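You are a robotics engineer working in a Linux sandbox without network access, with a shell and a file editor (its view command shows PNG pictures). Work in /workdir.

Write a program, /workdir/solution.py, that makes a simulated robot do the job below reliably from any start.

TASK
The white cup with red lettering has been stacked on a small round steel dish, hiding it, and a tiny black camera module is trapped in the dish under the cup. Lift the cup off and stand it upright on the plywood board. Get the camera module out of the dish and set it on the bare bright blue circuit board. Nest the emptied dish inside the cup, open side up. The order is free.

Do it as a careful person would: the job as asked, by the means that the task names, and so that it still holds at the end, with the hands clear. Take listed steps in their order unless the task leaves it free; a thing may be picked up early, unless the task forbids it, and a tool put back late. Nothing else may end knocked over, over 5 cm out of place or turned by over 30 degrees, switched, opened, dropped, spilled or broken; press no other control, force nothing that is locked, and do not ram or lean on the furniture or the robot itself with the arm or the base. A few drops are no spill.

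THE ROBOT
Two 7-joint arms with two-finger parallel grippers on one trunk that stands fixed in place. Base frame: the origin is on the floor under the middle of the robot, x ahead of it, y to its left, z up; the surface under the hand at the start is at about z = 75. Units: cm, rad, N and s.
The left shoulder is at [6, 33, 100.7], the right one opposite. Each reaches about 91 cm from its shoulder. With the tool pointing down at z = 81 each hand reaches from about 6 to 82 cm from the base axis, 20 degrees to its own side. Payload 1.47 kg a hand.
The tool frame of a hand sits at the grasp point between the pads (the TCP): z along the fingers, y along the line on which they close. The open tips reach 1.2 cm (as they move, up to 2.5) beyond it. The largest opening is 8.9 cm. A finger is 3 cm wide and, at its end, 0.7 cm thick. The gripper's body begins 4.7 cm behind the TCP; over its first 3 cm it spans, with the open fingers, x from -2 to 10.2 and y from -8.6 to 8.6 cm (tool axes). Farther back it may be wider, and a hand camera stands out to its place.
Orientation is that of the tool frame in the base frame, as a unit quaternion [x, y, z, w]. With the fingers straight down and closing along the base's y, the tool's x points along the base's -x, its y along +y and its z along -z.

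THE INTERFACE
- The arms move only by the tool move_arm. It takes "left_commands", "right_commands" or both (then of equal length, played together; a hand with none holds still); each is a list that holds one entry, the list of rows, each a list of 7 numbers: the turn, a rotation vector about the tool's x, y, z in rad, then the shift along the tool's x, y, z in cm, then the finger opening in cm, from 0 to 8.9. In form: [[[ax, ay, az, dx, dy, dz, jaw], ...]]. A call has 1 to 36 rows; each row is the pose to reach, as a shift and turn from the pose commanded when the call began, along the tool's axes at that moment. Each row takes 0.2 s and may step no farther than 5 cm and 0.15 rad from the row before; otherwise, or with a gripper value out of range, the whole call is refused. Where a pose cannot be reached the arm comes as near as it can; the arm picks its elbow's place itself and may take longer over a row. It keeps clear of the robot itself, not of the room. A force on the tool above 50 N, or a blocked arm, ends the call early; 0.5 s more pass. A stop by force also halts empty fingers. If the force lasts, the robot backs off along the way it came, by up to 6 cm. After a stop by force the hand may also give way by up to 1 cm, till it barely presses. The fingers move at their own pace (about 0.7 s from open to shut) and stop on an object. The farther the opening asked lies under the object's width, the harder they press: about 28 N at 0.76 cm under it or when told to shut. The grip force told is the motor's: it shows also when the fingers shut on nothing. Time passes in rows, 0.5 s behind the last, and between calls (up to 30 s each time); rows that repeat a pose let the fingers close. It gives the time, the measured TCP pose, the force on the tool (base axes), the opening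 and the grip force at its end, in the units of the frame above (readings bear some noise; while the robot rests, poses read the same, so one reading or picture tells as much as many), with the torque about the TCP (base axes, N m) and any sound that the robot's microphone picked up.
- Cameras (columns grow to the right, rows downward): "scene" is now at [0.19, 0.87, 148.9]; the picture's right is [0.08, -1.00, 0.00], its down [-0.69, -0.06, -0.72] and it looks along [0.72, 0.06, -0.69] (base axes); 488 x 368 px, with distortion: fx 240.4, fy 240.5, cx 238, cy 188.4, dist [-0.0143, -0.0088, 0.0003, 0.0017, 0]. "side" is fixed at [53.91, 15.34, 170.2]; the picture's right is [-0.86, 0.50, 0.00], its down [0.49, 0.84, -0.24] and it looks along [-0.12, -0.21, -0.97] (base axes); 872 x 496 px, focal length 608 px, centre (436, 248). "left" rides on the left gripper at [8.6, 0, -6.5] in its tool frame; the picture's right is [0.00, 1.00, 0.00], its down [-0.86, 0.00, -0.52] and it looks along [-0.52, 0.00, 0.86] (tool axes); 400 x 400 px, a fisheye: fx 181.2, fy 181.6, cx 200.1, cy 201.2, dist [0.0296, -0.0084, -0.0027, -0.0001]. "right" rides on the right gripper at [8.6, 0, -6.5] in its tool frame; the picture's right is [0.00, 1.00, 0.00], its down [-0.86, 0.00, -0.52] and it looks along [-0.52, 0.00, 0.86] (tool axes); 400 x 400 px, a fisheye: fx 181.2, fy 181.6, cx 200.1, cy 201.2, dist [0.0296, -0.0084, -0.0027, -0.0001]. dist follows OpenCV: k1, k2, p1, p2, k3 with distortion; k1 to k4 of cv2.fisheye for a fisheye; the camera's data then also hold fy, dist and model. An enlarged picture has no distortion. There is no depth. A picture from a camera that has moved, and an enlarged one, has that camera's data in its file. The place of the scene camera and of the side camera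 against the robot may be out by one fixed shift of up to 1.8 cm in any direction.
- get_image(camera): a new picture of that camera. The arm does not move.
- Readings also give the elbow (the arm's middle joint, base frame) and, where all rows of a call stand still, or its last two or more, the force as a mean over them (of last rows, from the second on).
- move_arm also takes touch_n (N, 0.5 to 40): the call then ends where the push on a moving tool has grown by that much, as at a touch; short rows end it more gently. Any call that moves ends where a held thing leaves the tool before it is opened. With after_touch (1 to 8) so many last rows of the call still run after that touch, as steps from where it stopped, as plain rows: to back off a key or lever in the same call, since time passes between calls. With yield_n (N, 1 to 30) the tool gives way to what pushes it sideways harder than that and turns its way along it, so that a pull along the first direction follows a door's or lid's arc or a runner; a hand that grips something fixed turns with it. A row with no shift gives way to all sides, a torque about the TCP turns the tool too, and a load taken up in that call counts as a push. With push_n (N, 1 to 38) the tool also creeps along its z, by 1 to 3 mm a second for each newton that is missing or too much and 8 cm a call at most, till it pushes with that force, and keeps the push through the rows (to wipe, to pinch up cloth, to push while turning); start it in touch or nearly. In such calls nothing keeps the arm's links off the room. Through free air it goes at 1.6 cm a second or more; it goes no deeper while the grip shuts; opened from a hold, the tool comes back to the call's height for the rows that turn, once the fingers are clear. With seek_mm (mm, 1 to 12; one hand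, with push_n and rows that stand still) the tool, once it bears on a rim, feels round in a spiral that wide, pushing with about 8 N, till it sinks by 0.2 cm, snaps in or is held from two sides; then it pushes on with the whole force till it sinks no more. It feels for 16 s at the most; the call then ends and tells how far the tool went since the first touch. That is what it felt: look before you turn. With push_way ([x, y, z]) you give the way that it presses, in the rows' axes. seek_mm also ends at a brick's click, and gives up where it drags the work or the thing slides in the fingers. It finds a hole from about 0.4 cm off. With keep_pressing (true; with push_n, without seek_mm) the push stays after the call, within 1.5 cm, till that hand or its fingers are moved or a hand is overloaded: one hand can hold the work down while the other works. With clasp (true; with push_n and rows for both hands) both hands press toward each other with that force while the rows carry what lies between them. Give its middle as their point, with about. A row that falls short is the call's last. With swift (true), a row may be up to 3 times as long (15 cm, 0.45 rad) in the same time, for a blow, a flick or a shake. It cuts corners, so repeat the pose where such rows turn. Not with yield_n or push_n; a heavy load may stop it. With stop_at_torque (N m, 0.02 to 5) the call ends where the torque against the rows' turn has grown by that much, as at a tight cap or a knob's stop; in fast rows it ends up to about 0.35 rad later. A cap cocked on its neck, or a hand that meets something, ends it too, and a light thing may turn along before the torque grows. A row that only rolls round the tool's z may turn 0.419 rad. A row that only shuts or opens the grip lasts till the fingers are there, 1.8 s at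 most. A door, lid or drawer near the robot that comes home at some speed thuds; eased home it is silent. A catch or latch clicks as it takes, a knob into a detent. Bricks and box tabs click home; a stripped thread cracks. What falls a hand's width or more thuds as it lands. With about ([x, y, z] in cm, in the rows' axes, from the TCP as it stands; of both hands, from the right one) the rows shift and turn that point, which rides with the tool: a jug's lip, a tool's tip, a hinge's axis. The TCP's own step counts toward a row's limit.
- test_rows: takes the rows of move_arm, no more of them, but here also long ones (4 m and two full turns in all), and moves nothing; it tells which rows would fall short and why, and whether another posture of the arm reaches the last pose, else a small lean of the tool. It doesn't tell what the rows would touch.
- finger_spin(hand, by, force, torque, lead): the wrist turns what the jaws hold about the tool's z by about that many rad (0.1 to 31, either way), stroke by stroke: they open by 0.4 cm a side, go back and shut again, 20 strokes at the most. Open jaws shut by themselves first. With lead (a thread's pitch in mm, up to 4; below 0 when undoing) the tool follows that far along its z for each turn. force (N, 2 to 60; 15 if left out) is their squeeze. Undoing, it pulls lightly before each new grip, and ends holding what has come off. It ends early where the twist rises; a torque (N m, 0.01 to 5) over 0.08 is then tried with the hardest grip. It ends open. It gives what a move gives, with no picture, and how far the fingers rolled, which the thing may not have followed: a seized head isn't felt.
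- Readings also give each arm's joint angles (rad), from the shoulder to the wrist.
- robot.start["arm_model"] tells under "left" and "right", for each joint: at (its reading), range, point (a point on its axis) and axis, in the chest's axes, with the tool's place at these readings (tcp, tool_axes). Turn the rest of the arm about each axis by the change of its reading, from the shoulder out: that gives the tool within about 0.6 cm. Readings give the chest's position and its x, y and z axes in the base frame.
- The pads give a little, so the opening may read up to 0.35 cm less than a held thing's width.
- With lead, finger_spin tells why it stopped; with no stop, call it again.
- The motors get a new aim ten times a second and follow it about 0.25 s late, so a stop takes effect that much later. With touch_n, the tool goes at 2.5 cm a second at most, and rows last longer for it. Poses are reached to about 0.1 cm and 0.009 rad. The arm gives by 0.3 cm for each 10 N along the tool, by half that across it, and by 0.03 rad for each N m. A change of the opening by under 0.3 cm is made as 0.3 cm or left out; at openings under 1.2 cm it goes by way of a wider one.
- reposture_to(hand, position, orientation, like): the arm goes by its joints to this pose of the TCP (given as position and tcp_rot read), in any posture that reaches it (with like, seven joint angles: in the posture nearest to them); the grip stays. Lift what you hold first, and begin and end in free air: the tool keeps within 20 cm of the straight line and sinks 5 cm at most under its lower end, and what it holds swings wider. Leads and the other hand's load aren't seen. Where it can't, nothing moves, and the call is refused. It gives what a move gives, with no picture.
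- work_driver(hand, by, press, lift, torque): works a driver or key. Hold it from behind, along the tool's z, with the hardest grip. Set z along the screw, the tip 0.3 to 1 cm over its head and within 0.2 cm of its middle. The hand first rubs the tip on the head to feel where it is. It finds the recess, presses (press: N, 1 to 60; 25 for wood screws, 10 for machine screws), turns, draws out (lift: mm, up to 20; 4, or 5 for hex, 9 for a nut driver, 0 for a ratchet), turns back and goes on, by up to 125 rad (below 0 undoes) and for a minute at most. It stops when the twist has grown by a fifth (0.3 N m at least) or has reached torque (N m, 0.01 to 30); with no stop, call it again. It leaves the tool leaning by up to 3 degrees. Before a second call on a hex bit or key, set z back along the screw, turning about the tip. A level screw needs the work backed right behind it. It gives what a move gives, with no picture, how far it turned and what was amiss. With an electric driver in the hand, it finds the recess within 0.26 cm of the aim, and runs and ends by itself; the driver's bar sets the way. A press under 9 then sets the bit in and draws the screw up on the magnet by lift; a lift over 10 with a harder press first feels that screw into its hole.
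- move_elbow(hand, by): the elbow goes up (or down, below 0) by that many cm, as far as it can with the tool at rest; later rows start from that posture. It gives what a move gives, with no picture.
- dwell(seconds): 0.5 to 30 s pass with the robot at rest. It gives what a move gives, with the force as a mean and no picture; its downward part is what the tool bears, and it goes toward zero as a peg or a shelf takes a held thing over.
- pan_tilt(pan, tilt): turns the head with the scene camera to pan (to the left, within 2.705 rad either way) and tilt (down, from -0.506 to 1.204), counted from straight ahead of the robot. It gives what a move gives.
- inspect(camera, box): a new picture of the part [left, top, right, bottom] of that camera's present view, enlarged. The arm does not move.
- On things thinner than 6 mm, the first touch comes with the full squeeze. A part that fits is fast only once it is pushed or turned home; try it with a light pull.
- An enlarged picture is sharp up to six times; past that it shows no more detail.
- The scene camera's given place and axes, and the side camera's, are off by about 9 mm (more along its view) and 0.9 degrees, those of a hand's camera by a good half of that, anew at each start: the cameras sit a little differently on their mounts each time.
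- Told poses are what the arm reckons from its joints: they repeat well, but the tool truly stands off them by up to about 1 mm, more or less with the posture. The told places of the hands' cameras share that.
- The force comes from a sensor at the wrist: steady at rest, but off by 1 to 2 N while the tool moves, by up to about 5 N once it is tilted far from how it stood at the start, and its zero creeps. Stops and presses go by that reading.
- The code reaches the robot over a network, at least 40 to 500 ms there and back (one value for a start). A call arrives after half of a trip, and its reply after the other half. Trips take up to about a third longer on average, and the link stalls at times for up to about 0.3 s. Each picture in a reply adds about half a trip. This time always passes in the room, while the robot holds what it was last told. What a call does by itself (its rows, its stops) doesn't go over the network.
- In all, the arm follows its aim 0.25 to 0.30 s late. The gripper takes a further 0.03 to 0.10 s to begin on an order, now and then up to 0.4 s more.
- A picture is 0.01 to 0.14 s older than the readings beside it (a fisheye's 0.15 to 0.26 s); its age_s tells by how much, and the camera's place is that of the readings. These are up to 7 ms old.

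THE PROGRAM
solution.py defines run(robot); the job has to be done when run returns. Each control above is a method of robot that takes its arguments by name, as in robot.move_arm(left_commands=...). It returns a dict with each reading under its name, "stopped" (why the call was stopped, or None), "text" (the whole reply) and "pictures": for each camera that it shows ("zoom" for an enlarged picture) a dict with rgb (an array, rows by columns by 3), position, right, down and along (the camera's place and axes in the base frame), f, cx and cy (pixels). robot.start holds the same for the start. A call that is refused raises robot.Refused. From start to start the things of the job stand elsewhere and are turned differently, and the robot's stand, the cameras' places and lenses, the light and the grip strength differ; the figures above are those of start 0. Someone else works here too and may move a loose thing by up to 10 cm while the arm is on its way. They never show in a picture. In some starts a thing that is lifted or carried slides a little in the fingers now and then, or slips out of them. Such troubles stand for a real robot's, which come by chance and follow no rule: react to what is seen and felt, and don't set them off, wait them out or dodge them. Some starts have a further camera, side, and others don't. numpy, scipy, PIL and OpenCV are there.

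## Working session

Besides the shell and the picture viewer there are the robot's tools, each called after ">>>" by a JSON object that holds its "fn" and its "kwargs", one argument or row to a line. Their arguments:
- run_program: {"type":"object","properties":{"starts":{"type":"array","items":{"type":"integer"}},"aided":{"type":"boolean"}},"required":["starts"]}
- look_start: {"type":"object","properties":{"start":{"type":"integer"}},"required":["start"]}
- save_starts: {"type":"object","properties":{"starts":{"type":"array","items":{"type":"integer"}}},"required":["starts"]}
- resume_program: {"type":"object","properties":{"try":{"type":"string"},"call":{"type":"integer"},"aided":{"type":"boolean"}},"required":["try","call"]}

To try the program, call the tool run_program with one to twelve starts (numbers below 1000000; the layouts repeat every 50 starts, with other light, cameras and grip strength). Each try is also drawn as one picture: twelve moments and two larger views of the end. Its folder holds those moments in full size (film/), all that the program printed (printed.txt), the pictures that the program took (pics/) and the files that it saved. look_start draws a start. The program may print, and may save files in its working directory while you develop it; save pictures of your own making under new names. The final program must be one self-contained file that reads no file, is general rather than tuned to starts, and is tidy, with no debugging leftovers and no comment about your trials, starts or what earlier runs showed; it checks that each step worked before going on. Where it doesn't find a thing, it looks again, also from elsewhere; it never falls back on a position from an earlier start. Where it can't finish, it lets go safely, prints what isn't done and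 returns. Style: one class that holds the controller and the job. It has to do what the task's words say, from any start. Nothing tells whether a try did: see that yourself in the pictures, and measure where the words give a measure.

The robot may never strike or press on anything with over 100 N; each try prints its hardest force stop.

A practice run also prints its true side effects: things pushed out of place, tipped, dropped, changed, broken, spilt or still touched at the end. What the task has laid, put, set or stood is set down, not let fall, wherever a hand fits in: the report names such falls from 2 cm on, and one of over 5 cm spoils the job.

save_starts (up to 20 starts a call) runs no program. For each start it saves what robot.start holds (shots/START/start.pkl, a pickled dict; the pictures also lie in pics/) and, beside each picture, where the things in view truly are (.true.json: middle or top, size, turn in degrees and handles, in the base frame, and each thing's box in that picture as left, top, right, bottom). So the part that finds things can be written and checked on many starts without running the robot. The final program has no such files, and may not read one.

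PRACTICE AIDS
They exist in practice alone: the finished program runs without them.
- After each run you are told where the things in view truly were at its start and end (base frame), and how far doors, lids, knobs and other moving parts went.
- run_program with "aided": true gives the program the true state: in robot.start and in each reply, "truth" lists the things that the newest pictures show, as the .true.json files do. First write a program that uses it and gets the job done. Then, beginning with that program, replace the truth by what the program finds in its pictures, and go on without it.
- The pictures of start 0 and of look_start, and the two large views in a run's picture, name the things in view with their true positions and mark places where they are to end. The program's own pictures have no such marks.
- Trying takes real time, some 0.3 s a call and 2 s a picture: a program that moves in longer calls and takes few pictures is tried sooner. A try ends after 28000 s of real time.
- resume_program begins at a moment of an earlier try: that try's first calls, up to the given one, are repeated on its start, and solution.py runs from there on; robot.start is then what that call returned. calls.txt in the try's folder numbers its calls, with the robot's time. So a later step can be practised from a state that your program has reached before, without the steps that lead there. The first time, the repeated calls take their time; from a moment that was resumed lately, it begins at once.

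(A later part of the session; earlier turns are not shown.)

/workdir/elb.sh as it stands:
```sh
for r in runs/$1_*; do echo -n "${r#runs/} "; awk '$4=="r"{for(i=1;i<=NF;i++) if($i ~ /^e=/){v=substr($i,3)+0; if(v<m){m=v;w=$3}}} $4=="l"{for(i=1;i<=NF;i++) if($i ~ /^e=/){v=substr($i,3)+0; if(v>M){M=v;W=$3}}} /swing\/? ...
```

```bash
cd /workdir; cat runs/028_start1212/log.txt | head -150; bash elb.sh 028
```

```text
1 t=2.8 job/survey/take/park/swing r [38.02, -39.99, 109.99] q=0.0,-0.2,-0.7 e=-34 F=[0.0, 0.1, 0.2] op=8.88 
2 t=4.1 job/survey/swing l [43.06, 25.19, 104.52] q=0.5,-0.3,-2.2 e=37 F=[0.7, -0.2, 0.0] op=8.88 
4 t=6.3 job/survey/swing l [52.15, 14.76, 100.55] q=0.5,-0.2,-1.2 e=30 F=[-0.1, 0.1, -0.1] op=8.88 
6 t=9.0 job/survey/swing l [61.45, 11.68, 98.55] q=0.4,-0.0,0.2 e=27 F=[0.3, -0.4, -0.1] op=8.88 
8 t=11.8 job/survey/swing l [47.13, 17.72, 95.56] q=0.4,-0.0,1.6 e=32 F=[0.2, 0.1, -0.3] op=8.88 
   MOUNT [ 0.07 -0.09 -1.15  0.    0.    0.  ]
10 t=15.9 job/survey/take/park/swing l [37.96, 40.03, 109.99] q=-0.2,-0.0,-0.8 e=31 F=[0.1, -0.3, -0.3] op=8.88 
11 t=18.6 job/survey/swing r [42.76, -25.1, 104.56] q=0.4,-0.1,-2.2 e=-36 F=[0.0, 0.0, -0.1] op=8.88 
13 t=20.9 job/survey/swing r [52.01, -14.51, 100.57] q=0.4,-0.0,-1.2 e=-30 F=[-0.1, 0.1, -0.2] op=8.88 
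15 t=23.6 job/survey/swing r [61.61, -11.55, 98.53] q=0.4,-0.0,0.2 e=-27 F=[-0.1, 0.0, -0.3] op=8.88 
17 t=26.3 job/survey/swing r [47.29, -17.95, 95.5] q=0.4,-0.1,1.6 e=-32 F=[0.3, 0.1, 0.1] op=8.88 
   MOUNT [ 0.04 -0.1   1.08 -0.01  0.   -0.  ]
   SPOT job/survey cup 0.70 [ 46.6 -12.1  86.9   0. ] #7
   SPOT job/survey plywood 0.86 [35.8   8.6  75.9   2.25] #7
   SPOT job/survey blue board 0.54 [ 58.   -10.6   75.3    3.82] #7
19 t=33.5 job/stand_cup/locate/sight/hover/swing r [37.15, 0.21, 94.98] q=0.7,0.1,-0.9 e=-30 F=[0.0, 0.0, -0.2] op=8.88 
   SPOT job/stand_cup/locate/sight plywood 0.95 [35.8   8.6  75.9   2.25] #8
   SPOT job/stand_cup/locate/measure plywood 0.97 [35.67  8.73 75.9   2.25] #9
22 t=36.5 job/stand_cup/locate/sight/hover/swing r [43.99, -20.11, 95.04] q=0.4,-0.1,-0.9 e=-34 F=[0.0, 0.0, 0.1] op=8.88 
   SPOT job/stand_cup/locate/sight cup 1.00 [ 46.76 -11.94  86.9    0.  ] #10
   CIRCLE job/stand_cup/locate/measure 1.00 [ 46.81 -12.01  86.9    0.  ] #11
   MAP 1.1 s
25 t=40.2 job/stand_cup/swing r [42.56, -10.75, 95.0] q=0.5,0.0,-0.7 e=-32 F=[0.0, -0.1, 0.0] op=8.88 
26 t=42.5 job/stand_cup/settle/move r [42.51, -10.48, 90.88] q=0.5,0.1,-0.7 e=-31 F=[0.1, 0.0, 0.0] op=3.48 
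27 t=43.8 job/stand_cup/settle/move r [42.51, -10.63, 90.88] q=0.5,0.1,-0.7 e=-31 F=[-0.1, 0.1, -0.2] op=3.48 
   SPOT job/stand_cup/approaches/still_there cup 0.73 [ 46.91 -11.71  86.9    0.  ] #12
29 t=46.9 job/stand_cup/lower/move r [42.54, -10.67, 86.91] q=0.5,0.1,-0.7 e=-30 F=[-0.1, 0.3, 0.1] op=3.48 
30 t=48.6 job/stand_cup/lower/move r [42.58, -10.67, 86.16] q=0.5,0.1,-0.7 e=-30 F=[0.2, 0.1, 0.1] op=3.48 
31 t=50.1 job/stand_cup/grip/set_jaw r [42.65, -10.61, 86.34] q=0.5,0.1,-0.7 e=-30 F=[0.7, 0.0, 2.8] op=0.65 
32 t=51.4 job/stand_cup/rise/move r [42.57, -10.64, 87.27] q=0.5,0.1,-0.7 e=-30 F=[-0.1, -0.2, -0.8] op=0.65 
33 t=52.8 job/stand_cup/carry/move r [42.56, -10.65, 87.84] q=0.5,0.1,-0.7 e=-31 F=[0.0, 0.1, -0.9] op=0.65 
34 t=56.7 job/stand_cup/carry/move r [31.4, 8.04, 87.62] q=0.8,0.2,-0.7 e=-25 F=[0.1, -0.1, -0.7] op=0.65 
35 t=58.0 job/stand_cup/carry/settle/move r [31.54, 8.0, 87.08] q=0.8,0.2,-0.7 e=-25 F=[0.0, 0.0, -0.8] op=0.65 
   SPOT job/stand_cup/approaches/still_there plywood 0.48 [30.76 11.44 75.9   1.78] #13
37 t=60.9 job/stand_cup/approaches/locate/sight/hover/rise/move r [31.5, 7.96, 95.02] q=0.8,0.2,-0.7 e=-27 F=[-0.1, 0.1, -0.9] op=0.65 
38 t=63.0 job/stand_cup/approaches/locate/sight/hover/move r [37.01, 0.3, 94.99] q=0.7,0.1,-0.9 e=-30 F=[0.0, 0.0, -1.1] op=0.65 
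   SPOT job/stand_cup/approaches/locate/sight plywood 0.78 [34.53 10.1  75.9   2.25] #14
   SPOT job/stand_cup/approaches/locate/measure plywood 0.78 [34.53 10.1  75.9   2.25] #15
41 t=66.2 job/stand_cup/carry/move r [37.0, 0.4, 87.75] q=0.7,0.1,-0.9 e=-28 F=[0.0, 0.1, -1.0] op=0.65 
42 t=68.7 job/stand_cup/carry/move r [30.33, 9.18, 87.83] q=0.8,0.2,-0.7 e=-25 F=[-0.1, 0.2, -1.0] op=0.65 
43 t=70.0 job/stand_cup/carry/settle/move r [30.37, 9.19, 87.01] q=0.8,0.2,-0.7 e=-25 F=[-0.1, 0.3, -0.8] op=0.65 
   SPOT job/stand_cup/approaches/still_there plywood 0.48 [30.47 11.62 75.9   1.78] #16
45 t=72.8 job/stand_cup/approaches/locate/sight/hover/rise/move r [30.39, 9.25, 95.04] q=0.8,0.3,-0.7 e=-27 F=[-0.3, 0.3, -0.9] op=0.65 
46 t=74.9 job/stand_cup/approaches/locate/sight/hover/move r [36.19, 1.71, 95.05] q=0.7,0.2,-0.9 e=-29 F=[0.0, 0.1, -1.1] op=0.65 
   SPOT job/stand_cup/approaches/locate/sight plywood 0.70 [33.85 11.01 75.9   2.25] #17
   SPOT job/stand_cup/approaches/locate/measure plywood 0.73 [33.58 11.27 75.9   2.25] #18
49 t=78.1 job/stand_cup/carry/move r [36.16, 1.7, 87.68] q=0.7,0.2,-0.9 e=-27 F=[-0.2, 0.0, -0.7] op=0.65 
50 t=80.6 job/stand_cup/carry/move r [29.88, 9.26, 87.81] q=0.8,0.3,-1.0 e=-25 F=[-0.1, 0.1, -1.0] op=0.65 
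51 t=81.9 job/stand_cup/carry/settle/move r [29.79, 9.31, 87.05] q=0.8,0.3,-1.0 e=-25 F=[-0.1, 0.1, -0.8] op=0.65 
   SPOT job/stand_cup/approaches/still_there plywood 0.46 [30.71 12.12 75.9   1.73] #19
53 t=84.7 job/stand_cup/approaches/locate/sight/hover/rise/move r [29.86, 9.31, 95.04] q=0.8,0.3,-1.0 e=-27 F=[-0.2, 0.1, -1.3] op=0.65 
54 t=86.8 job/stand_cup/approaches/locate/sight/hover/move r [35.48, 2.92, 94.99] q=0.7,0.2,-0.9 e=-29 F=[-0.1, 0.0, -1.0] op=0.65 
   SPOT job/stand_cup/approaches/locate/sight plywood 0.66 [34.04 10.81 75.9   2.25] #20
   SPOT job/stand_cup/approaches/locate/measure plywood 0.69 [33.91 10.95 75.9   2.25] #21
57 t=90.0 job/stand_cup/carry/move r [35.45, 2.97, 87.77] q=0.7,0.2,-0.9 e=-27 F=[-0.2, -0.2, -1.1] op=0.65 
58 t=92.3 job/stand_cup/carry/move r [29.78, 10.06, 87.75] q=0.9,0.2,-0.7 e=-24 F=[-0.1, -0.2, -1.0] op=0.65 
59 t=93.6 job/stand_cup/carry/settle/move r [29.79, 9.98, 87.15] q=0.9,0.2,-0.7 e=-24 F=[0.1, 0.0, -1.1] op=0.65 
   SPOT job/stand_cup/approaches/still_there plywood 0.45 [33.91 10.95 75.9   2.25] #22
61 t=95.6 job/stand_cup/lower/move r [29.68, 10.03, 86.39] q=0.9,0.2,-0.7 e=-24 F=[0.1, -0.2, -1.2] op=0.65 
62 t=97.2 job/stand_cup/lower/move r [29.8, 10.06, 85.97] q=0.9,0.2,-0.7 e=-24 F=[0.3, 0.0, -1.0] op=0.65 TOUCH
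63 t=98.5 job/stand_cup/lower/move r [29.75, 10.1, 85.94] q=0.9,0.2,-0.7 e=-24 F=[0.1, 0.2, -0.7] op=0.65 TOUCH
64 t=99.8 job/stand_cup/release/set_jaw r [29.75, 10.1, 85.94] q=0.9,0.2,-0.7 e=-24 F=[0.0, 0.1, -0.5] op=2.48 
65 t=101.5 job/stand_cup/rise/move r [29.73, 10.04, 95.03] q=0.8,0.2,-0.7 e=-26 F=[0.2, 0.0, -0.2] op=2.48 
66 t=103.4 job/check_cup/locate/sight/hover/swing r [35.89, 2.76, 95.02] q=0.7,0.2,-0.9 e=-29 F=[-0.1, 0.0, -0.3] op=2.48 
   SPOT job/check_cup/locate/sight cup 1.00 [33.76 10.91 86.2   0.  ] #23
   CIRCLE job/check_cup/locate/measure 1.00 [33.89 10.84 86.39  0.  ] #24
   SPOT job/check_cup/still_there plywood 0.61 [35.77  8.75 75.9   2.25] #25
   SPOT job/check_cup/locate/sight plywood 0.59 [35.73  8.67 75.9   2.25] #26
71 t=106.1 job/check_cup/locate/measure/hover/swing r [37.05, 0.37, 94.95] q=0.7,0.1,-0.9 e=-30 F=[0.1, -0.1, -0.2] op=2.48 
72 t=108.2 job/check_cup/locate/measure/hover/settle/move r [37.12, 0.14, 95.07] q=0.7,0.1,-0.9 e=-30 F=[0.1, 0.2, -0.3] op=2.48 
73 t=109.5 job/check_cup/locate/measure/hover/settle/move r [37.12, 0.25, 94.96] q=0.7,0.1,-0.9 e=-30 F=[0.0, -0.1, -0.3] op=2.48 
   SPOT job/check_cup/locate/measure plywood 0.60 [37.44  8.41 75.9   1.99] #27
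   SPOT job/stand_cup/locate/sight plywood 0.62 [37.67  8.18 75.9   1.99] #28
   SPOT job/stand_cup/locate/measure plywood 0.60 [37.54  8.31 75.9   1.99] #29
77 t=112.0 job/stand_cup/locate/sight/hover/swing r [35.67, 2.54, 95.0] q=0.7,0.2,-0.9 e=-29 F=[0.2, 0.0, -0.1] op=2.48 
   SPOT job/stand_cup/locate/sight cup 1.00 [33.89 10.84 86.2   0.  ] #30
   CIRCLE job/stand_cup/locate/measure 1.00 [33.88 10.87 86.38  0.  ] #31
   MAP 1.6 s
80 t=115.5 job/stand_cup/swing r [29.55, 9.85, 95.01] q=1.1,0.0,-0.7 e=-26 F=[0.1, -0.1, 0.2] op=2.48 
81 t=117.0 job/stand_cup/settle/move r [29.45, 9.94, 90.38] q=1.0,0.0,-0.7 e=-25 F=[0.0, 0.2, -0.3] op=3.48 
   SPOT job/stand_cup/approaches/still_there cup 0.66 [34.08 10.97 86.2   0.  ] #32
83 t=120.3 job/stand_cup/lower/move r [29.43, 9.86, 86.36] q=1.0,0.0,-0.7 e=-24 F=[0.1, 0.1, -0.2] op=3.48 
84 t=121.8 job/stand_cup/lower/move r [29.56, 9.89, 85.59] q=1.0,0.0,-0.7 e=-23 F=[0.0, 0.2, -0.1] op=3.48 
85 t=123.4 job/stand_cup/grip/set_jaw r [29.64, 9.98, 85.77] q=1.0,0.0,-0.7 e=-23 F=[0.7, 0.0, 2.6] op=0.65 
86 t=124.7 job/stand_cup/rise/move r [29.51, 9.92, 86.78] q=1.0,0.0,-0.7 e=-24 F=[-0.1, 0.2, -1.0] op=0.65 
87 t=126.0 job/stand_cup/carry/move r [29.53, 9.94, 87.7] q=1.0,0.0,-0.7 e=-24 F=[0.2, 0.0, -1.2] op=0.65 
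88 t=128.1 job/stand_cup/carry/move r [34.8, 4.55, 87.71] q=0.9,-0.0,-0.7 e=-26 F=[-0.3, 0.1, -0.9] op=0.65 
89 t=129.4 job/stand_cup/carry/settle/move r [34.84, 4.58, 87.15] q=0.9,-0.0,-0.7 e=-26 F=[-0.1, 0.1, -1.0] op=0.65 
   SPOT job/stand_cup/approaches/still_there plywood 0.50 [34.83  9.83 75.9   2.25] #33
91 t=132.2 job/stand_cup/approaches/locate/sight/hover/rise/move r [34.87, 4.65, 94.99] q=0.9,-0.0,-0.7 e=-28 F=[0.0, 0.1, -1.3] op=0.65 
92 t=134.1 job/stand_cup/approaches/locate/sight/hover/move r [38.58, -0.18, 95.01] q=0.9,-0.1,-0.9 e=-29 F=[0.1, 0.2, -1.0] op=0.65 
   SPOT job/stand_cup/approaches/locate/sight plywood 0.78 [34.81  9.9  75.9   2.25] #34
94 t=136.1 job/stand_cup/approaches/locate/measure/hover/move r [36.47, 1.59, 94.99] q=0.9,-0.0,-0.9 e=-29 F=[0.1, 0.3, -1.1] op=0.65 
   SPOT job/stand_cup/approaches/locate/measure plywood 0.72 [33.88 11.09 75.9   2.25] #35
96 t=138.7 job/stand_cup/carry/move r [36.42, 1.57, 87.69] q=0.9,-0.0,-0.9 e=-27 F=[0.0, 0.3, -1.0] op=0.65 
97 t=142.2 job/stand_cup/carry/move r [25.26, 15.49, 87.77] q=1.1,0.1,-0.7 e=-21 F=[-0.1, 0.1, -1.1] op=0.65 
98 t=143.6 job/stand_cup/carry/settle/move r [25.14, 15.42, 87.11] q=1.1,0.1,-0.7 e=-21 F=[0.0, 0.1, -1.0] op=0.65 
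   SPOT job/stand_cup/approaches/still_there plywood 0.36 [38.11 14.13 75.9   2.98] #36
100 t=146.3 job/stand_cup/approaches/locate/sight/hover/rise/move r [25.19, 15.44, 95.01] q=1.1,0.1,-0.7 e=-23 F=[-0.1, 0.3, -1.0] op=0.65 
101 t=149.2 job/stand_cup/approaches/locate/sight/hover/move r [35.7, 2.75, 94.95] q=0.9,-0.0,-0.9 e=-29 F=[0.0, 0.2, -1.2] op=0.65 
   SPOT job/stand_cup/approaches/locate/sight plywood 0.65 [34.11 10.86 75.9   2.25] #37
   SPOT job/stand_cup/approaches/locate/measure plywood 0.65 [34.11 10.73 75.9   2.25] #38
104 t=152.4 job/stand_cup/carry/move r [35.62, 2.78, 87.76] q=0.9,-0.0,-0.9 e=-27 F=[0.0, 0.4, -1.0] op=0.65 
105 t=154.1 job/stand_cup/carry/move r [33.93, 5.53, 87.74] q=0.9,-0.0,-0.7 e=-26 F=[0.1, 0.2, -1.1] op=0.65 
106 t=155.4 job/stand_cup/carry/settle/move r [33.79, 5.39, 87.15] q=0.9,-0.0,-0.7 e=-26 F=[0.2, 0.1, -1.0] op=0.65 
   SPOT job/stand_cup/approaches/still_there plywood 0.61 [34.11 10.73 75.9   2.25] #39
108 t=157.3 job/stand_cup/lower/move r [33.8, 5.52, 86.39] q=0.9,0.0,-0.7 e=-25 F=[-0.1, -0.1, -1.0] op=0.65 
109 t=159.0 job/stand_cup/lower/move r [33.76, 5.43, 85.92] q=0.9,0.0,-0.7 e=-25 F=[0.0, -0.3, -0.9] op=0.65 TOUCH
110 t=160.5 job/stand_cup/release/set_jaw r [33.77, 5.43, 85.93] q=0.9,0.0,-0.7 e=-25 F=[0.0, -0.1, -0.2] op=2.48 
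111 t=162.2 job/stand_cup/rise/move r [33.85, 5.5, 95.02] q=0.9,0.0,-0.7 e=-28 F=[0.2, 0.0, -0.1] op=2.48 
112 t=163.3 job/check_cup/locate/sight/hover/swing r [38.92, -2.69, 95.01] q=0.8,-0.1,-0.9 e=-31 F=[-0.1, -0.3, -0.1] op=2.48 
   SPOT job/check_cup/locate/sight cup 1.00 [38.01  5.87 86.2   0.  ] #40
   CIRCLE job/check_cup/locate/measure 1.00 [38.04  5.72 86.38  0.  ] #41
   SPOT job/check_cup/still_there plywood 0.54 [34.62  7.52 75.9   2.09] #42
116 t=165.5 job/check_cup/locate/sight/hover/swing r [35.88, 2.44, 95.02] q=0.9,-0.0,-0.9 e=-29 F=[0.0, 0.0, 0.0] op=2.48 
   SPOT job/check_cup/locate/sight plywood 0.52 [28.2  10.05 75.9   1.26] #43
118 t=167.0 job/check_cup/locate/measure/hover/swing r [30.73, 1.93, 95.02] q=0.9,0.0,-0.9 e=-32 F=[0.0, -0.1, -0.2] op=2.48 
   SPOT job/check_cup/locate/measure plywood 0.59 [33.59 11.5  75.9   2.25] #44
120 t=170.0 job/set_module/locate/sight/hover/swing r [54.75, -18.43, 94.97] q=0.3,0.0,-0.9 e=-30 F=[0.2, 0.0, -0.1] op=2.48 
   SPOT job/set_module/locate/sight blue board 0.61 [ 58.   -10.75  75.3    3.82] #45
   SPOT job/set_module/locate/measure blue board 0.64 [ 58.   -10.75  75.3    3.82] #46
123 t=172.2 job/set_module/locate/locate/sight/hover/swing r [44.06, -20.01, 94.92] q=0.4,-0.1,-0.9 e=-34 F=[-0.1, 0.2, -0.3] op=2.48 
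124 t=174.3 job/set_module/locate/locate/sight/hover/settle/move r [44.23, -20.25, 95.12] q=0.4,-0.1,-0.9 e=-34 F=[0.0, 0.0, -0.4] op=2.2 
125 t=175.7 job/set_module/locate/locate/sight/hover/settle/move r [44.21, -20.04, 94.92] q=0.4,-0.1,-0.9 e=-34 F=[0.0, 0.2, -0.3] op=2.2 
   SPOT job/set_module/locate/locate/sight dish 0.97 [ 46.81 -11.86  76.4    0.  ] #47
   CIRCLE job/set_module/locate/locate/measure 1.00 [ 46.75 -11.99  76.32   0.  ] #48
   SPOT job/set_module/locate/sight camera module 1.39 [ 46.81 -12.1   75.9    0.05] #49
   SPOT job/set_module/locate/measure camera module 1.38 [ 46.81 -12.08  75.9    0.  ] #50
   MAP 1.5 s
130 t=181.7 job/set_module/poise/swing r [46.73, -12.06, 94.95] q=0.4,0.1,0.5 e=-31 F=[0.3, 0.0, -0.5] op=2.2 
131 t=183.6 job/set_module/poise/settle/move r [46.75, -12.04, 80.18] q=0.5,0.0,0.5 e=-28 F=[0.2, -0.1, -0.4] op=2.2 
   SPOT job/set_module/approaches/still_there/still_there dish 0.87 [ 46.92 -11.99  76.4    0.  ] #51
133 t=185.7 job/set_module/lower/move r [46.75, -12.03, 78.69] q=0.5,0.0,0.5 e=-27 F=[0.2, -0.1, -0.2] op=2.2 
134 t=188.1 job/set_module/lower/move r [46.75, -12.12, 77.92] q=0.5,0.0,0.5 e=-27 F=[0.1, 0.0, 0.2] op=2.2 TOUCH
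135 t=189.4 job/set_module/move r [46.76, -12.1, 78.02] q=0.5,0.0,0.5 e=-27 F=[0.5, 0.4, -0.1] op=2.2 
136 t=191.1 job/set_module/grip/set_jaw r [46.76, -12.1, 78.02] q=0.5,0.0,0.5 e=-27 F=[0.3, 0.2, 0.0] op=1.2 
137 t=192.6 job/set_module/rise/move r [46.77, -12.08, 79.88] q=0.5,0.0,0.5 e=-28 F=[0.2, 0.1, -0.3] op=1.2 
138 t=193.9 job/set_module/carry/move r [46.88, -12.09, 80.27] q=0.5,0.0,0.5 e=-28 F=[0.3, -0.1, 0.0] op=1.2 
139 t=196.4 job/set_module/carry/move r [57.54, -11.05, 80.34] q=0.3,0.1,-0.2 e=-27 F=[0.3, 0.0, 0.0] op=1.2 
   SPOT job/set_module/approaches/still_there blue board 0.57 [ 58.   -10.75  75.3    3.82] #52
141 t=198.8 job/set_module/lower/move r [57.58, -11.11, 78.55] q=0.3,0.1,-0.2 e=-26 F=[0.2, -0.2, 0.0] op=1.2 
142 t=201.2 job/set_module/lower/move r [57.6, -11.07, 77.8] q=0.3,0.1,-0.2 e=-26 F=[0.6, 0.2, 0.4] op=1.2 TOUCH
143 t=202.5 job/set_module/release/set_jaw r [57.59, -11.07, 77.81] q=0.3,0.1,-0.2 e=-26 F=[0.4, 0.2, 0.3] op=2.2 
144 t=204.4 job/set_module/move r [57.61, -11.09, 80.31] q=0.3,0.1,-0.2 e=-27 F=[0.2, 0.2, 0.1] op=2.2 
145 t=206.3 job/set_module/rise/move r [57.59, -11.08, 94.99] q=0.3,0.1,-0.2 e=-28 F=[0.2, -0.1, -0.2] op=2.2 
146 t=207.9 job/check_module/locate/sight/hover/swing r [54.81, -18.67, 94.97] q=0.2,0.1,-0.9 e=-31 F=[0.3, -0.1, 0.0] op=2.2 
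   SPOT job/check_module/locate/sight blue board 0.59 [ 58.15 -10.75  75.3    3.77] #53
   SPOT job/check_module/locate/measure blue board 0.62 [ 58.1  -10.81  75.3    3.82] #54
   SPOT job/check_module/measure camera module 1.37 [ 57.62 -11.25  75.9    0.68] #56
151 t=211.1 job/nest_dish/locate/sight/hover/swing r [38.69, -2.72, 95.01] q=0.7,0.0,-0.9 e=-31 F=[-0.1, -0.3, 0.4] op=2.2 
028_start1147 -36 survey/swing 41 stand_cup/carry/move
028_start1205 -35 survey/swing 41 stand_cup/locate/sight/hover/swing
028_start1206 -35 survey/swing 38 survey/swing
028_start1207 -36 survey/swing 36 survey/swing
028_start1209 -35 survey/swing 36 survey/swing
028_start1211 -36 survey/swing 36 survey/swing
028_start1212 -36 survey/swing 37 survey/swing
028_start1214 -36 survey/swing 36 survey/swing
028_start1215 -35 survey/swing 42 nest_dish/locate/sight/hover/swing
028_start1216 -36 survey/swing 37 survey/swing
028_start1217 -37 stand_cup/locate/sight/hover/swing 38 survey/swing
028_start1218 -35 survey/swing 36 survey/swing
```

```bash
cd /workdir; sed -n 1,400p dev/main.py
```

```text
"""Stand the cup on the plywood, set the camera module on the blue board and nest the dish in the cup.

Everything is found with the two hand cameras. Lengths are in cm and angles in rad. A thing's pose is
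[x, y, height of its top, direction]. A hand's attitude is a yaw (its camera sits opposite that heading)
and a lean (the level direction in which its fingers point, times the angle from the vertical).
"""

import cv2
import numpy as np
from scipy import ndimage
from scipy.optimize import least_squares
from scipy.spatial.transform import Rotation

TABLE = 75.0
WORK_AREA = np.array([55.0, 5.0]), np.array([42.0, 50.0])
TRAVEL_Z = TABLE + 20.0
CARRY_Z = TABLE + 2.3
ATTEMPTS = 8

CUP, DISH, MODULE, PLYWOOD, BOARD = "cup", "dish", "camera module", "plywood", "blue board"
HEIGHT = {CUP: 10.5, DISH: 1.4, MODULE: 0.8, PLYWOOD: 0.9, BOARD: 0.3}
RADIUS = {CUP: 4.82, DISH: 3.26}
SIZE = {MODULE: (1.2, 1.2), PLYWOOD: (26.6, 10.8), BOARD: (8.4, 4.4)}
MODULE_SIDE = (0.7, 1.2)
# Ways to roll the module by the face it shows: quarter turns from its direction, tilt to take it, tilt to set it down.
ROLLS = {"lens": [], "side": [(0, 0.95, 0.0), (2, 0.0, 0.95)], "back": [(k, 1.05, -0.45) for k in range(4)]}
FLOOR = 0.4
DISH_FLOOR_RADIUS, DISH_BASE_RADIUS = 2.55, 2.8

SIDE = {"left": 1, "right": -1}
UPRIGHT = np.zeros(2)
WRIST = 0.75 * np.pi
TIP, WIDE_TIP = 2.5, 1.9
PAD = 1.5
EMPTY = 0.25
# The undersides of the gripper in its tool frame: x from, x to, half width, z.
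GRIPPER = np.array([(x, y, z)
                    for x0, x1, half, z in ((-PAD, PAD, 1.9, TIP), (-2, 2, 3.5, -0.5), (-2.5, 2.5, 7, -3),
                                            (0, 11, 3.5, -4), (-4, 4, 7, -7), (-5, 5, 5, -13), (-6, 6, 6, -20),
                                            (-12, 12, 8, -25))
                    for x in np.linspace(x0, x1, 5) for y in np.linspace(-half, half, 7)])
# Where each hand's camera surveys from: x, y to its own side, height over the table, wrist angle.
SURVEY = ((36, 20, 36, 1.05), (52, 6, 32, 2.1), (70, 10, 30, 3.3), (50, 26, 27, 4.55))


class Job:
    def __init__(self, robot):
        self.robot = robot
        self.state = dict(robot.start)
        self.hand = "left"
        self.jaw = {hand: 0.0 for hand in SIDE}
        self.load = None
        self.things = {}
        self.dish_upturned = self.dish_nested = self.cup_shifted = False
        self.module_face, self.rolls_left = "lens", 6
        self.surveyed, self.looks, self.heights, self.bare_board = [], [], None, None
        self.mishaps = []
        self.area = self.grid(*WORK_AREA, 0.3)
        self.mount = {hand: np.zeros(6) for hand in SIDE}
        self.white = {hand: np.ones(3) for hand in SIDE}
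        self.nominal, self.shoulder = {}, {}
        for hand in SIDE:
            picture, model = robot.start["pictures"][hand], robot.start["arm_model"][hand]
            position, rotation = self.pose(hand)
            self.nominal[hand] = (rotation.inv().apply(picture["position"] - position),
                                  rotation.inv().apply([picture["right"], picture["down"], picture["along"]]))
            joints = np.array(model["point"])
            axis, tool = np.array(model["tool_axes"])[:, 2], model["tcp"] - joints[5]
            self.shoulder[hand] = joints[1] + robot.start["chest position"]
            self.arm_length = np.linalg.norm(joints[3] - joints[1]) + np.linalg.norm(joints[5] - joints[3])
            self.tool_length, self.wrist_offset = abs(tool @ axis), np.linalg.norm(np.cross(tool, axis))

    # Geometry

    @staticmethod
    def heading(angle):
        return np.stack([np.cos(angle), np.sin(angle)], -1)

    @staticmethod
    def distance(a, b):
        return np.linalg.norm(np.asarray(a)[..., :2] - np.asarray(b)[..., :2], axis=-1)

    @staticmethod
    def ramp(value, low, high):
        return np.clip((value - low) / (high - low), 0, 1)

    @staticmethod
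    def grid(centre, half, cell):
        steps = [np.arange(-round(h / cell), round(h / cell) + 1) * cell for h in np.broadcast_to(half, 2)]
        return np.stack(np.meshgrid(*steps, indexing="ij"), -1) + centre[:2]

    @staticmethod
    def orientation(yaw, lean=UPRIGHT):
        return (Rotation.from_rotvec([lean[1], -lean[0], 0]) * Rotation.from_rotvec([0, 0, yaw])
                * Rotation.from_quat([0, 1, 0, 0]))

    @staticmethod
    def round_brush(size):
        return cv2.getStructuringElement(cv2.MORPH_ELLIPSE, (size, size))

    def inset(self, pose, size, xy):
        """How far points lie inside a rectangle."""
        offsets = xy[..., :2] - pose[:2]
        return np.minimum(size[0] / 2 - np.abs(offsets @ self.heading(pose[3])),
                          size[1] / 2 - np.abs(offsets @ self.heading(pose[3] + np.pi / 2)))

    # The arms

    def call(self, control, **arguments):
        reply = getattr(self.robot, control)(**arguments)
        self.state.update(reply)
        return reply

    def pose(self, hand=None):
        hand = hand or self.hand
        return np.array(self.state[hand + "_position"], float), Rotation.from_quat(self.state[hand + "_tcp_rot"])

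    def opening(self):
        return self.state[self.hand + "_opening"]

    def bearing(self, point):
        return np.arctan2(*(point[:2] - self.shoulder[self.hand][:2])[::-1])

    def yaw_at(self, point, wrist=WRIST):
        """The yaw at a point for a wrist angle from 0 to 2 pi, which is about the last joint's range."""
        return self.bearing(point) + SIDE[self.hand] * wrist

    def attitude(self):
        position, rotation = self.pose()
        axis = rotation.apply([0, 0, 1])
        sideways = max(np.hypot(*axis[:2]), 1e-9)
        lean = axis[:2] / sideways * np.arctan2(sideways, -axis[2])
        across = (Rotation.from_rotvec([-lean[1], lean[0], 0]) * rotation).apply([0, 1, 0])
        yaw = np.arctan2(-across[0], across[1])
        expected = self.yaw_at(position, np.pi + self.state[self.hand + "_joint angles"][6])
        return yaw + 2 * np.pi * round((expected - yaw) / (2 * np.pi)), lean

    def slack(self, position, lean=UPRIGHT, hand=None):
        """How far a tool position lies within the arm's reach, neither stretched nor folded."""
        shoulder = self.shoulder[hand or self.hand]
        axis = self.orientation(0, lean).apply([0, 0, 1])
        flange = position - self.tool_length * axis - shoulder
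        along = flange @ axis
        across = np.linalg.norm(flange - along * axis) - self.wrist_offset
        return min(self.arm_length - 2.2 - np.hypot(along, across), np.hypot(*flange[:2]) - 23 - 10 * np.hypot(*lean))

    def send(self, rows, **options):
        rows = [[float(value) for value in row] + [self.jaw[self.hand]] for row in rows]
        stopped = self.call("move_arm", **{self.hand + "_commands": [rows]}, **options)["stopped"]
        if self.load and self.opening() < EMPTY:
            raise RuntimeError(f"the {self.load['name']} is not in the fingers")
        return stopped

    def move(self, position, yaw=None, lean=None, step=4.0, **options):
        """Move in a straight line and settle; with touch_n, tells whether something was touched."""
        yaw = self.attitude()[0] if yaw is None else yaw
        lean = self.attitude()[1] if lean is None else lean
        for _ in range(12):
            start, rotation = self.pose()
            yaw0, lean0 = self.attitude()
            turn = abs(yaw - yaw0) + np.linalg.norm(lean - lean0)
            count = int(max(1, np.ceil(np.linalg.norm(position - start) / step), np.ceil(turn / 0.12)))
            rows = []
            for t in np.arange(1, min(count, 24 if turn > 2.8 else 34) + 1) / count:
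                goal = self.orientation(yaw0 + t * (yaw - yaw0), lean0 + t * (lean - lean0))
                rows.append([*(rotation.inv() * goal).as_rotvec(), *rotation.inv().apply(t * (position - start))])
            last = len(rows) == count
            stopped = self.send(rows + rows[-1:] * 2 * last, **options)
            if stopped and not options:
                raise RuntimeError(stopped)
            if stopped or last:
                return bool(stopped)
        raise RuntimeError("the arm does not follow")

    def settle(self, position, yaw, lean=UPRIGHT, step=4.0):
        """Move exactly to a pose in free air."""
        for _ in range(2):
            if np.linalg.norm(self.pose()[0] - position) > 0.12 or abs(self.attitude()[0] - yaw) > 0.02 \
                    or np.linalg.norm(self.attitude()[1] - lean) > 0.012:
                self.move(position, yaw, lean, step)
        if np.linalg.norm(self.pose()[0] - position) > 0.5:
            raise RuntimeError("the arm falls short")

    def rise(self, z=TRAVEL_Z):
        position = self.pose()[0]
        if position[2] < z - 0.3:
            self.move(np.r_[position[:2], z], step=1.5 if self.load else 4.0)

    def swing(self, position, yaw, lean):
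        """Move by the joints, so that the elbow stays in line with the hand instead of straying into the room."""
        side, bearing, joints = SIDE[self.hand], self.bearing(position), list(self.state[self.hand + "_joint angles"])
        joints[0], joints[2], joints[4], joints[6] = -side * bearing, 0, 0, side * (yaw - bearing) - np.pi
        try:
            stopped = self.call("reposture_to", hand=self.hand, position=position.tolist(),
                                orientation=self.orientation(yaw, lean).as_quat().tolist(),
                                like=[float(angle) for angle in joints])["stopped"]
        except self.robot.Refused:
            self.move(position, yaw, lean)
        else:
            if stopped:
                raise RuntimeError(stopped)

    def travel(self, position, yaw, lean=UPRIGHT):
        """Go to a pose over the top of everything on the table."""
        above = np.r_[position[:2], max(position[2], TRAVEL_Z)]
        while self.slack(above, lean) < -1 and self.distance(above, self.shoulder[self.hand]) > 40:
            above[:2] -= 0.5 * self.heading(self.bearing(above))
        if self.distance(self.pose()[0], position) > 0.5 or abs(self.attitude()[0] - yaw) > 0.05:
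            self.rise()
            if self.load:
                self.move(above, yaw, lean, step=2)
            else:
                self.swing(above, yaw, lean)
        self.settle(position, yaw, lean, step=2 if self.load else 4)

    def lower(self, position, beyond, touch, step=0.12):
        """Feel down to a position and a little beyond; gives how far above it something was touched, or None."""
        yaw, lean = self.attitude()
        if self.pose()[0][2] > position[2] + 1.2:
            self.move(position + [0, 0, 0.8], yaw, lean, 0.5, touch_n=max(touch, 2))
        for _ in range(4):
            before = self.pose()[0][2]
            if not self.move(position - [0, 0, beyond], yaw, lean, step, touch_n=touch):
                return None
            z = self.pose()[0][2]
            if z < position[2] + 0.35 or before - z < 0.15:
                break
        return z - position[2]

    def set_jaw(self, opening):
        self.jaw[self.hand] = float(opening)
        self.send([np.zeros(6)] * 2)

    def park(self):
        position = np.array([38.0, SIDE[self.hand] * 40, TABLE + 35])
        if self.distance(self.pose()[0], position) > 2:
            self.travel(position, self.yaw_at(position))

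    def take(self, hand):
        if hand != self.hand:
            self.park()
            self.hand = hand

    def take_hand_for(self, *names):
        """Work with the hand that reaches these things best, keeping the present one if it does well."""
        def margin(hand):
            worst = min(self.slack(np.r_[self.things[name][:2], TRAVEL_Z], hand=hand) for name in names)
            return min(worst, 4) + 0.5 * (hand == self.hand)
        self.take(max(SIDE, key=margin))

    # The cameras

    def view(self, picture):
        position, rotation = self.pose()
        rgb = picture["rgb"].astype(np.float32)
        brightness = rgb.max(-1)
        return dict(picture, rgb=rgb, level=np.percentile(brightness[brightness > min(20, brightness.mean())], 60),
                    hand=self.hand, tcp=position, rotation=rotation, opening=self.opening())

    def look(self):
        view = self.view(self.call("get_image", camera=self.hand)["pictures"][self.hand])
        self.looks = self.looks[-7:] + [view]
        return view

    def zoom(self, pose, radius):
        """An enlarged view of a circle around a thing."""
        whole = self.view(self.robot.start["pictures"][self.hand])
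        ring = np.c_[pose[:2] + radius * self.heading(np.arange(16) * np.pi / 8), np.full(16, pose[2])]
        pixels = np.stack(self.project(whole, ring)[:2], -1)
        half = np.clip(np.ptp(pixels, axis=0).max() / 2, 34, 120)
        middle = np.clip((pixels.min(0) + pixels.max(0)) / 2, half, np.array(whole["rgb"].shape[1::-1]) - half)
        box = [int(edge) for edge in (*(middle - half), *(middle + half))]
        return self.view(self.call("inspect", camera=self.hand, box=box)["pictures"]["zoom"])

    def hover(self, point):
        """Bring the camera straight above a point, or as near to that as the arm reaches."""
        for wrist, tilt in ((WRIST, 0), (np.pi, 0), (1.0, 0), (np.pi, 0.25), (np.pi, 0.5)):
            yaw = self.yaw_at(point, wrist)
            lean = -tilt * self.heading(yaw)
            position = np.r_[point[:2] - self.orientation(yaw, lean).apply(self.nominal[self.hand][0])[:2], TRAVEL_Z]
            if self.slack(position, lean) >= 0:
                break
        else:
            position[:2] = self.shoulder[self.hand][:2] + self.heading(self.bearing(point)) * 80
            while self.slack(position, lean) < 0:
                position[:2] -= self.heading(self.bearing(point))
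        if np.linalg.norm(self.pose()[0] - position) > 1.5 or abs(self.attitude()[0] - yaw) > 0.1:
            self.travel(position, yaw, lean)

    def camera(self, view, mount=None):
        """Place and axes (rows: right, down, along) of the camera that took a view."""
        mount = self.mount[view["hand"]] if mount is None else mount
        place, axes = self.nominal[view["hand"]]
        return (view["tcp"] + view["rotation"].apply(place + mount[:3]),
                (view["rotation"] * Rotation.from_rotvec(mount[3:])).apply(axes))

    def project(self, view, points):
        """Column, row and angle off the camera's axis of points in a view."""
        place, axes = self.camera(view)
        x, y, z = np.moveaxis((points - place) @ axes.T, -1, 0)
        radius = np.hypot(x, y) + 1e-9
        angle = np.arctan2(radius, z)
        if view.get("model") == "fisheye":
            scale = angle * np.polyval([*view["dist"][::-1], 1], angle ** 2) / radius
        else:
            scale = 1 / np.maximum(z, 1e-3)
        return view["f"] * scale * x + view["cx"], view.get("fy", view["f"]) * scale * y + view["cy"], angle

    def hidden(self, view, points):
        """Which points the gripper hides from its own camera."""
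        to_tool = view["rotation"].as_matrix()
        place = (self.camera(view)[0] - view["tcp"]) @ to_tool
        ray = (points - view["tcp"]) @ to_tool - place
        reach = (PAD - place[0]) / np.minimum(ray[..., 0], -1e-6)
        y, z = np.abs(place[1] + reach * ray[..., 1]), place[2] + reach * ray[..., 2]
        return (z < TIP + 0.3) & (y < view["opening"] / 2 + 1.2 + 1.4 * np.maximum(0, 1 - z))

    def colours(self, view, xy, z, blur=0.7):
        """Balanced logarithmic colours of points on a level plane, and which of them are in sight."""
        points = np.dstack([xy, np.full(xy.shape[:2], z)])
        u, v, angle = self.project(view, points)
        height, width = view["rgb"].shape[:2]
        seen = (u > 1) & (v > 1) & (u < width - 2) & (v < height - 2) & (angle < 1.1) & ~self.hidden(view, points)
        rgb = cv2.remap(view["rgb"], u.astype(np.float32), v.astype(np.float32), cv2.INTER_LINEAR)
        rgb = cv2.GaussianBlur(rgb, (0, 0), blur) / self.white[view["hand"]] / view["level"]
        return np.log(rgb + 0.03).astype(np.float32), seen

    def balance(self, views):
        """Take the camera's colour cast from the white body of the gripper."""
        strip = np.concatenate([view["rgb"][-40:, 160:240].reshape(-1, 3) for view in views])
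        body = strip[(strip.max(1) > 0.6 * np.percentile(strip.max(1), 95)) & (strip.max(1) < 250)]
        if len(body) > 200:
            self.white[self.hand] = np.median(body / body.mean(1, keepdims=True), 0)

    def match_table(self, views, window):
        """Pairs of sight lines, in their cameras' axes, that meet the same spot of the table's pattern."""
        cell = 0.15
        xy = self.grid(WORK_AREA[0], (32, 42), cell)
        plans, matches = [], []
        for view in views:
            colours, seen = self.colours(view, xy, TABLE, 1.0)
            place = self.camera(view)[0]
            seen &= self.distance(xy, place) < 1.1 * (place[2] - TABLE)
            grey = colours.mean(-1)
            grey = np.clip(128 + 180 * (grey - cv2.GaussianBlur(grey, (0, 0), 8)), 0, 255).astype(np.uint8)
            plans.append((view, grey, cv2.erode(seen.astype(np.uint8), np.ones((21, 21)))))
        for i, (view_a, a, seen_a) in enumerate(plans):
            for view_b, b, seen_b in plans[:i]:
                corners = cv2.goodFeaturesToTrack(a, 150, 0.02, 12, mask=seen_a & seen_b, blockSize=9)
                if corners is None:
                    continue
                options = {"winSize": (window, window), "maxLevel": 1}
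                there = cv2.calcOpticalFlowPyrLK(a, b, corners, None, **options)[0]
                back, found, error = cv2.calcOpticalFlowPyrLK(b, a, there, None, **options)
                good = (np.linalg.norm(back - corners, axis=-1) < 0.5) & (found > 0) & (error < 20)
                pair = []
                for view, pixels in ((view_a, corners[good]), (view_b, there[good])):
                    place, axes = self.camera(view)
                    points = np.c_[xy[0, 0] + cell * pixels[:, ::-1], np.full(len(pixels), TABLE)]
                    pair.append((view, (points - place) @ axes.T))
                matches.append(pair)
        return matches

    def calibrate(self, views):
        """Find how the camera really sits on the hand, so that its views of the table agree."""
        def misfit(mount, matches):
            gaps = [mount / [15, 15, 15, 0.3, 0.3, 0.3]]
            for pair in matches:
                hits = []
                for view, rays in pair:
                    place, axes = self.camera(view, mount)
                    rays = rays @ axes
                    hits.append(place[:2] + rays[:, :2] * (TABLE - place[2]) / rays[:, 2:])
                gaps.append((hits[0] - hits[1]).ravel())
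            return np.concatenate(gaps)

        self.mount[self.hand] = np.zeros(6)
        for window in (41, 21):
            matches = self.match_table(views, window)
            for scale in (0.3, 0.04):
                fit = least_squares(misfit, self.mount[self.hand], args=(matches,), loss="cauchy", f_scale=scale,
                                    x_scale=[1, 1, 1, 0.02, 0.02, 0.02])
                self.mount[self.hand] = fit.x
        if len(fit.fun) < 150 or np.median(np.abs(fit.fun)) > 0.15:
            raise RuntimeError(f"the views of the {self.hand} camera do not agree")

    # What the things look like

    def grey(self, colours):
        return self.ramp(np.ptp(colours, axis=-1), 0.26, 0.12)

    def black(self, colours):
        return self.ramp(colours.max(-1), -0.1, -0.35) * self.ramp(np.ptp(colours, axis=-1), 0.22, 0.1)

    def colourless(self, colours):
        colours = cv2.medianBlur(colours, 5)
        return self.ramp(np.ptp(colours, axis=-1), 0.13, 0.07) * self.ramp(colours.max(-1), 0.05, -0.15)

    def blue(self, colours):
        red, green, blue = np.moveaxis(colours, -1, 0)
```

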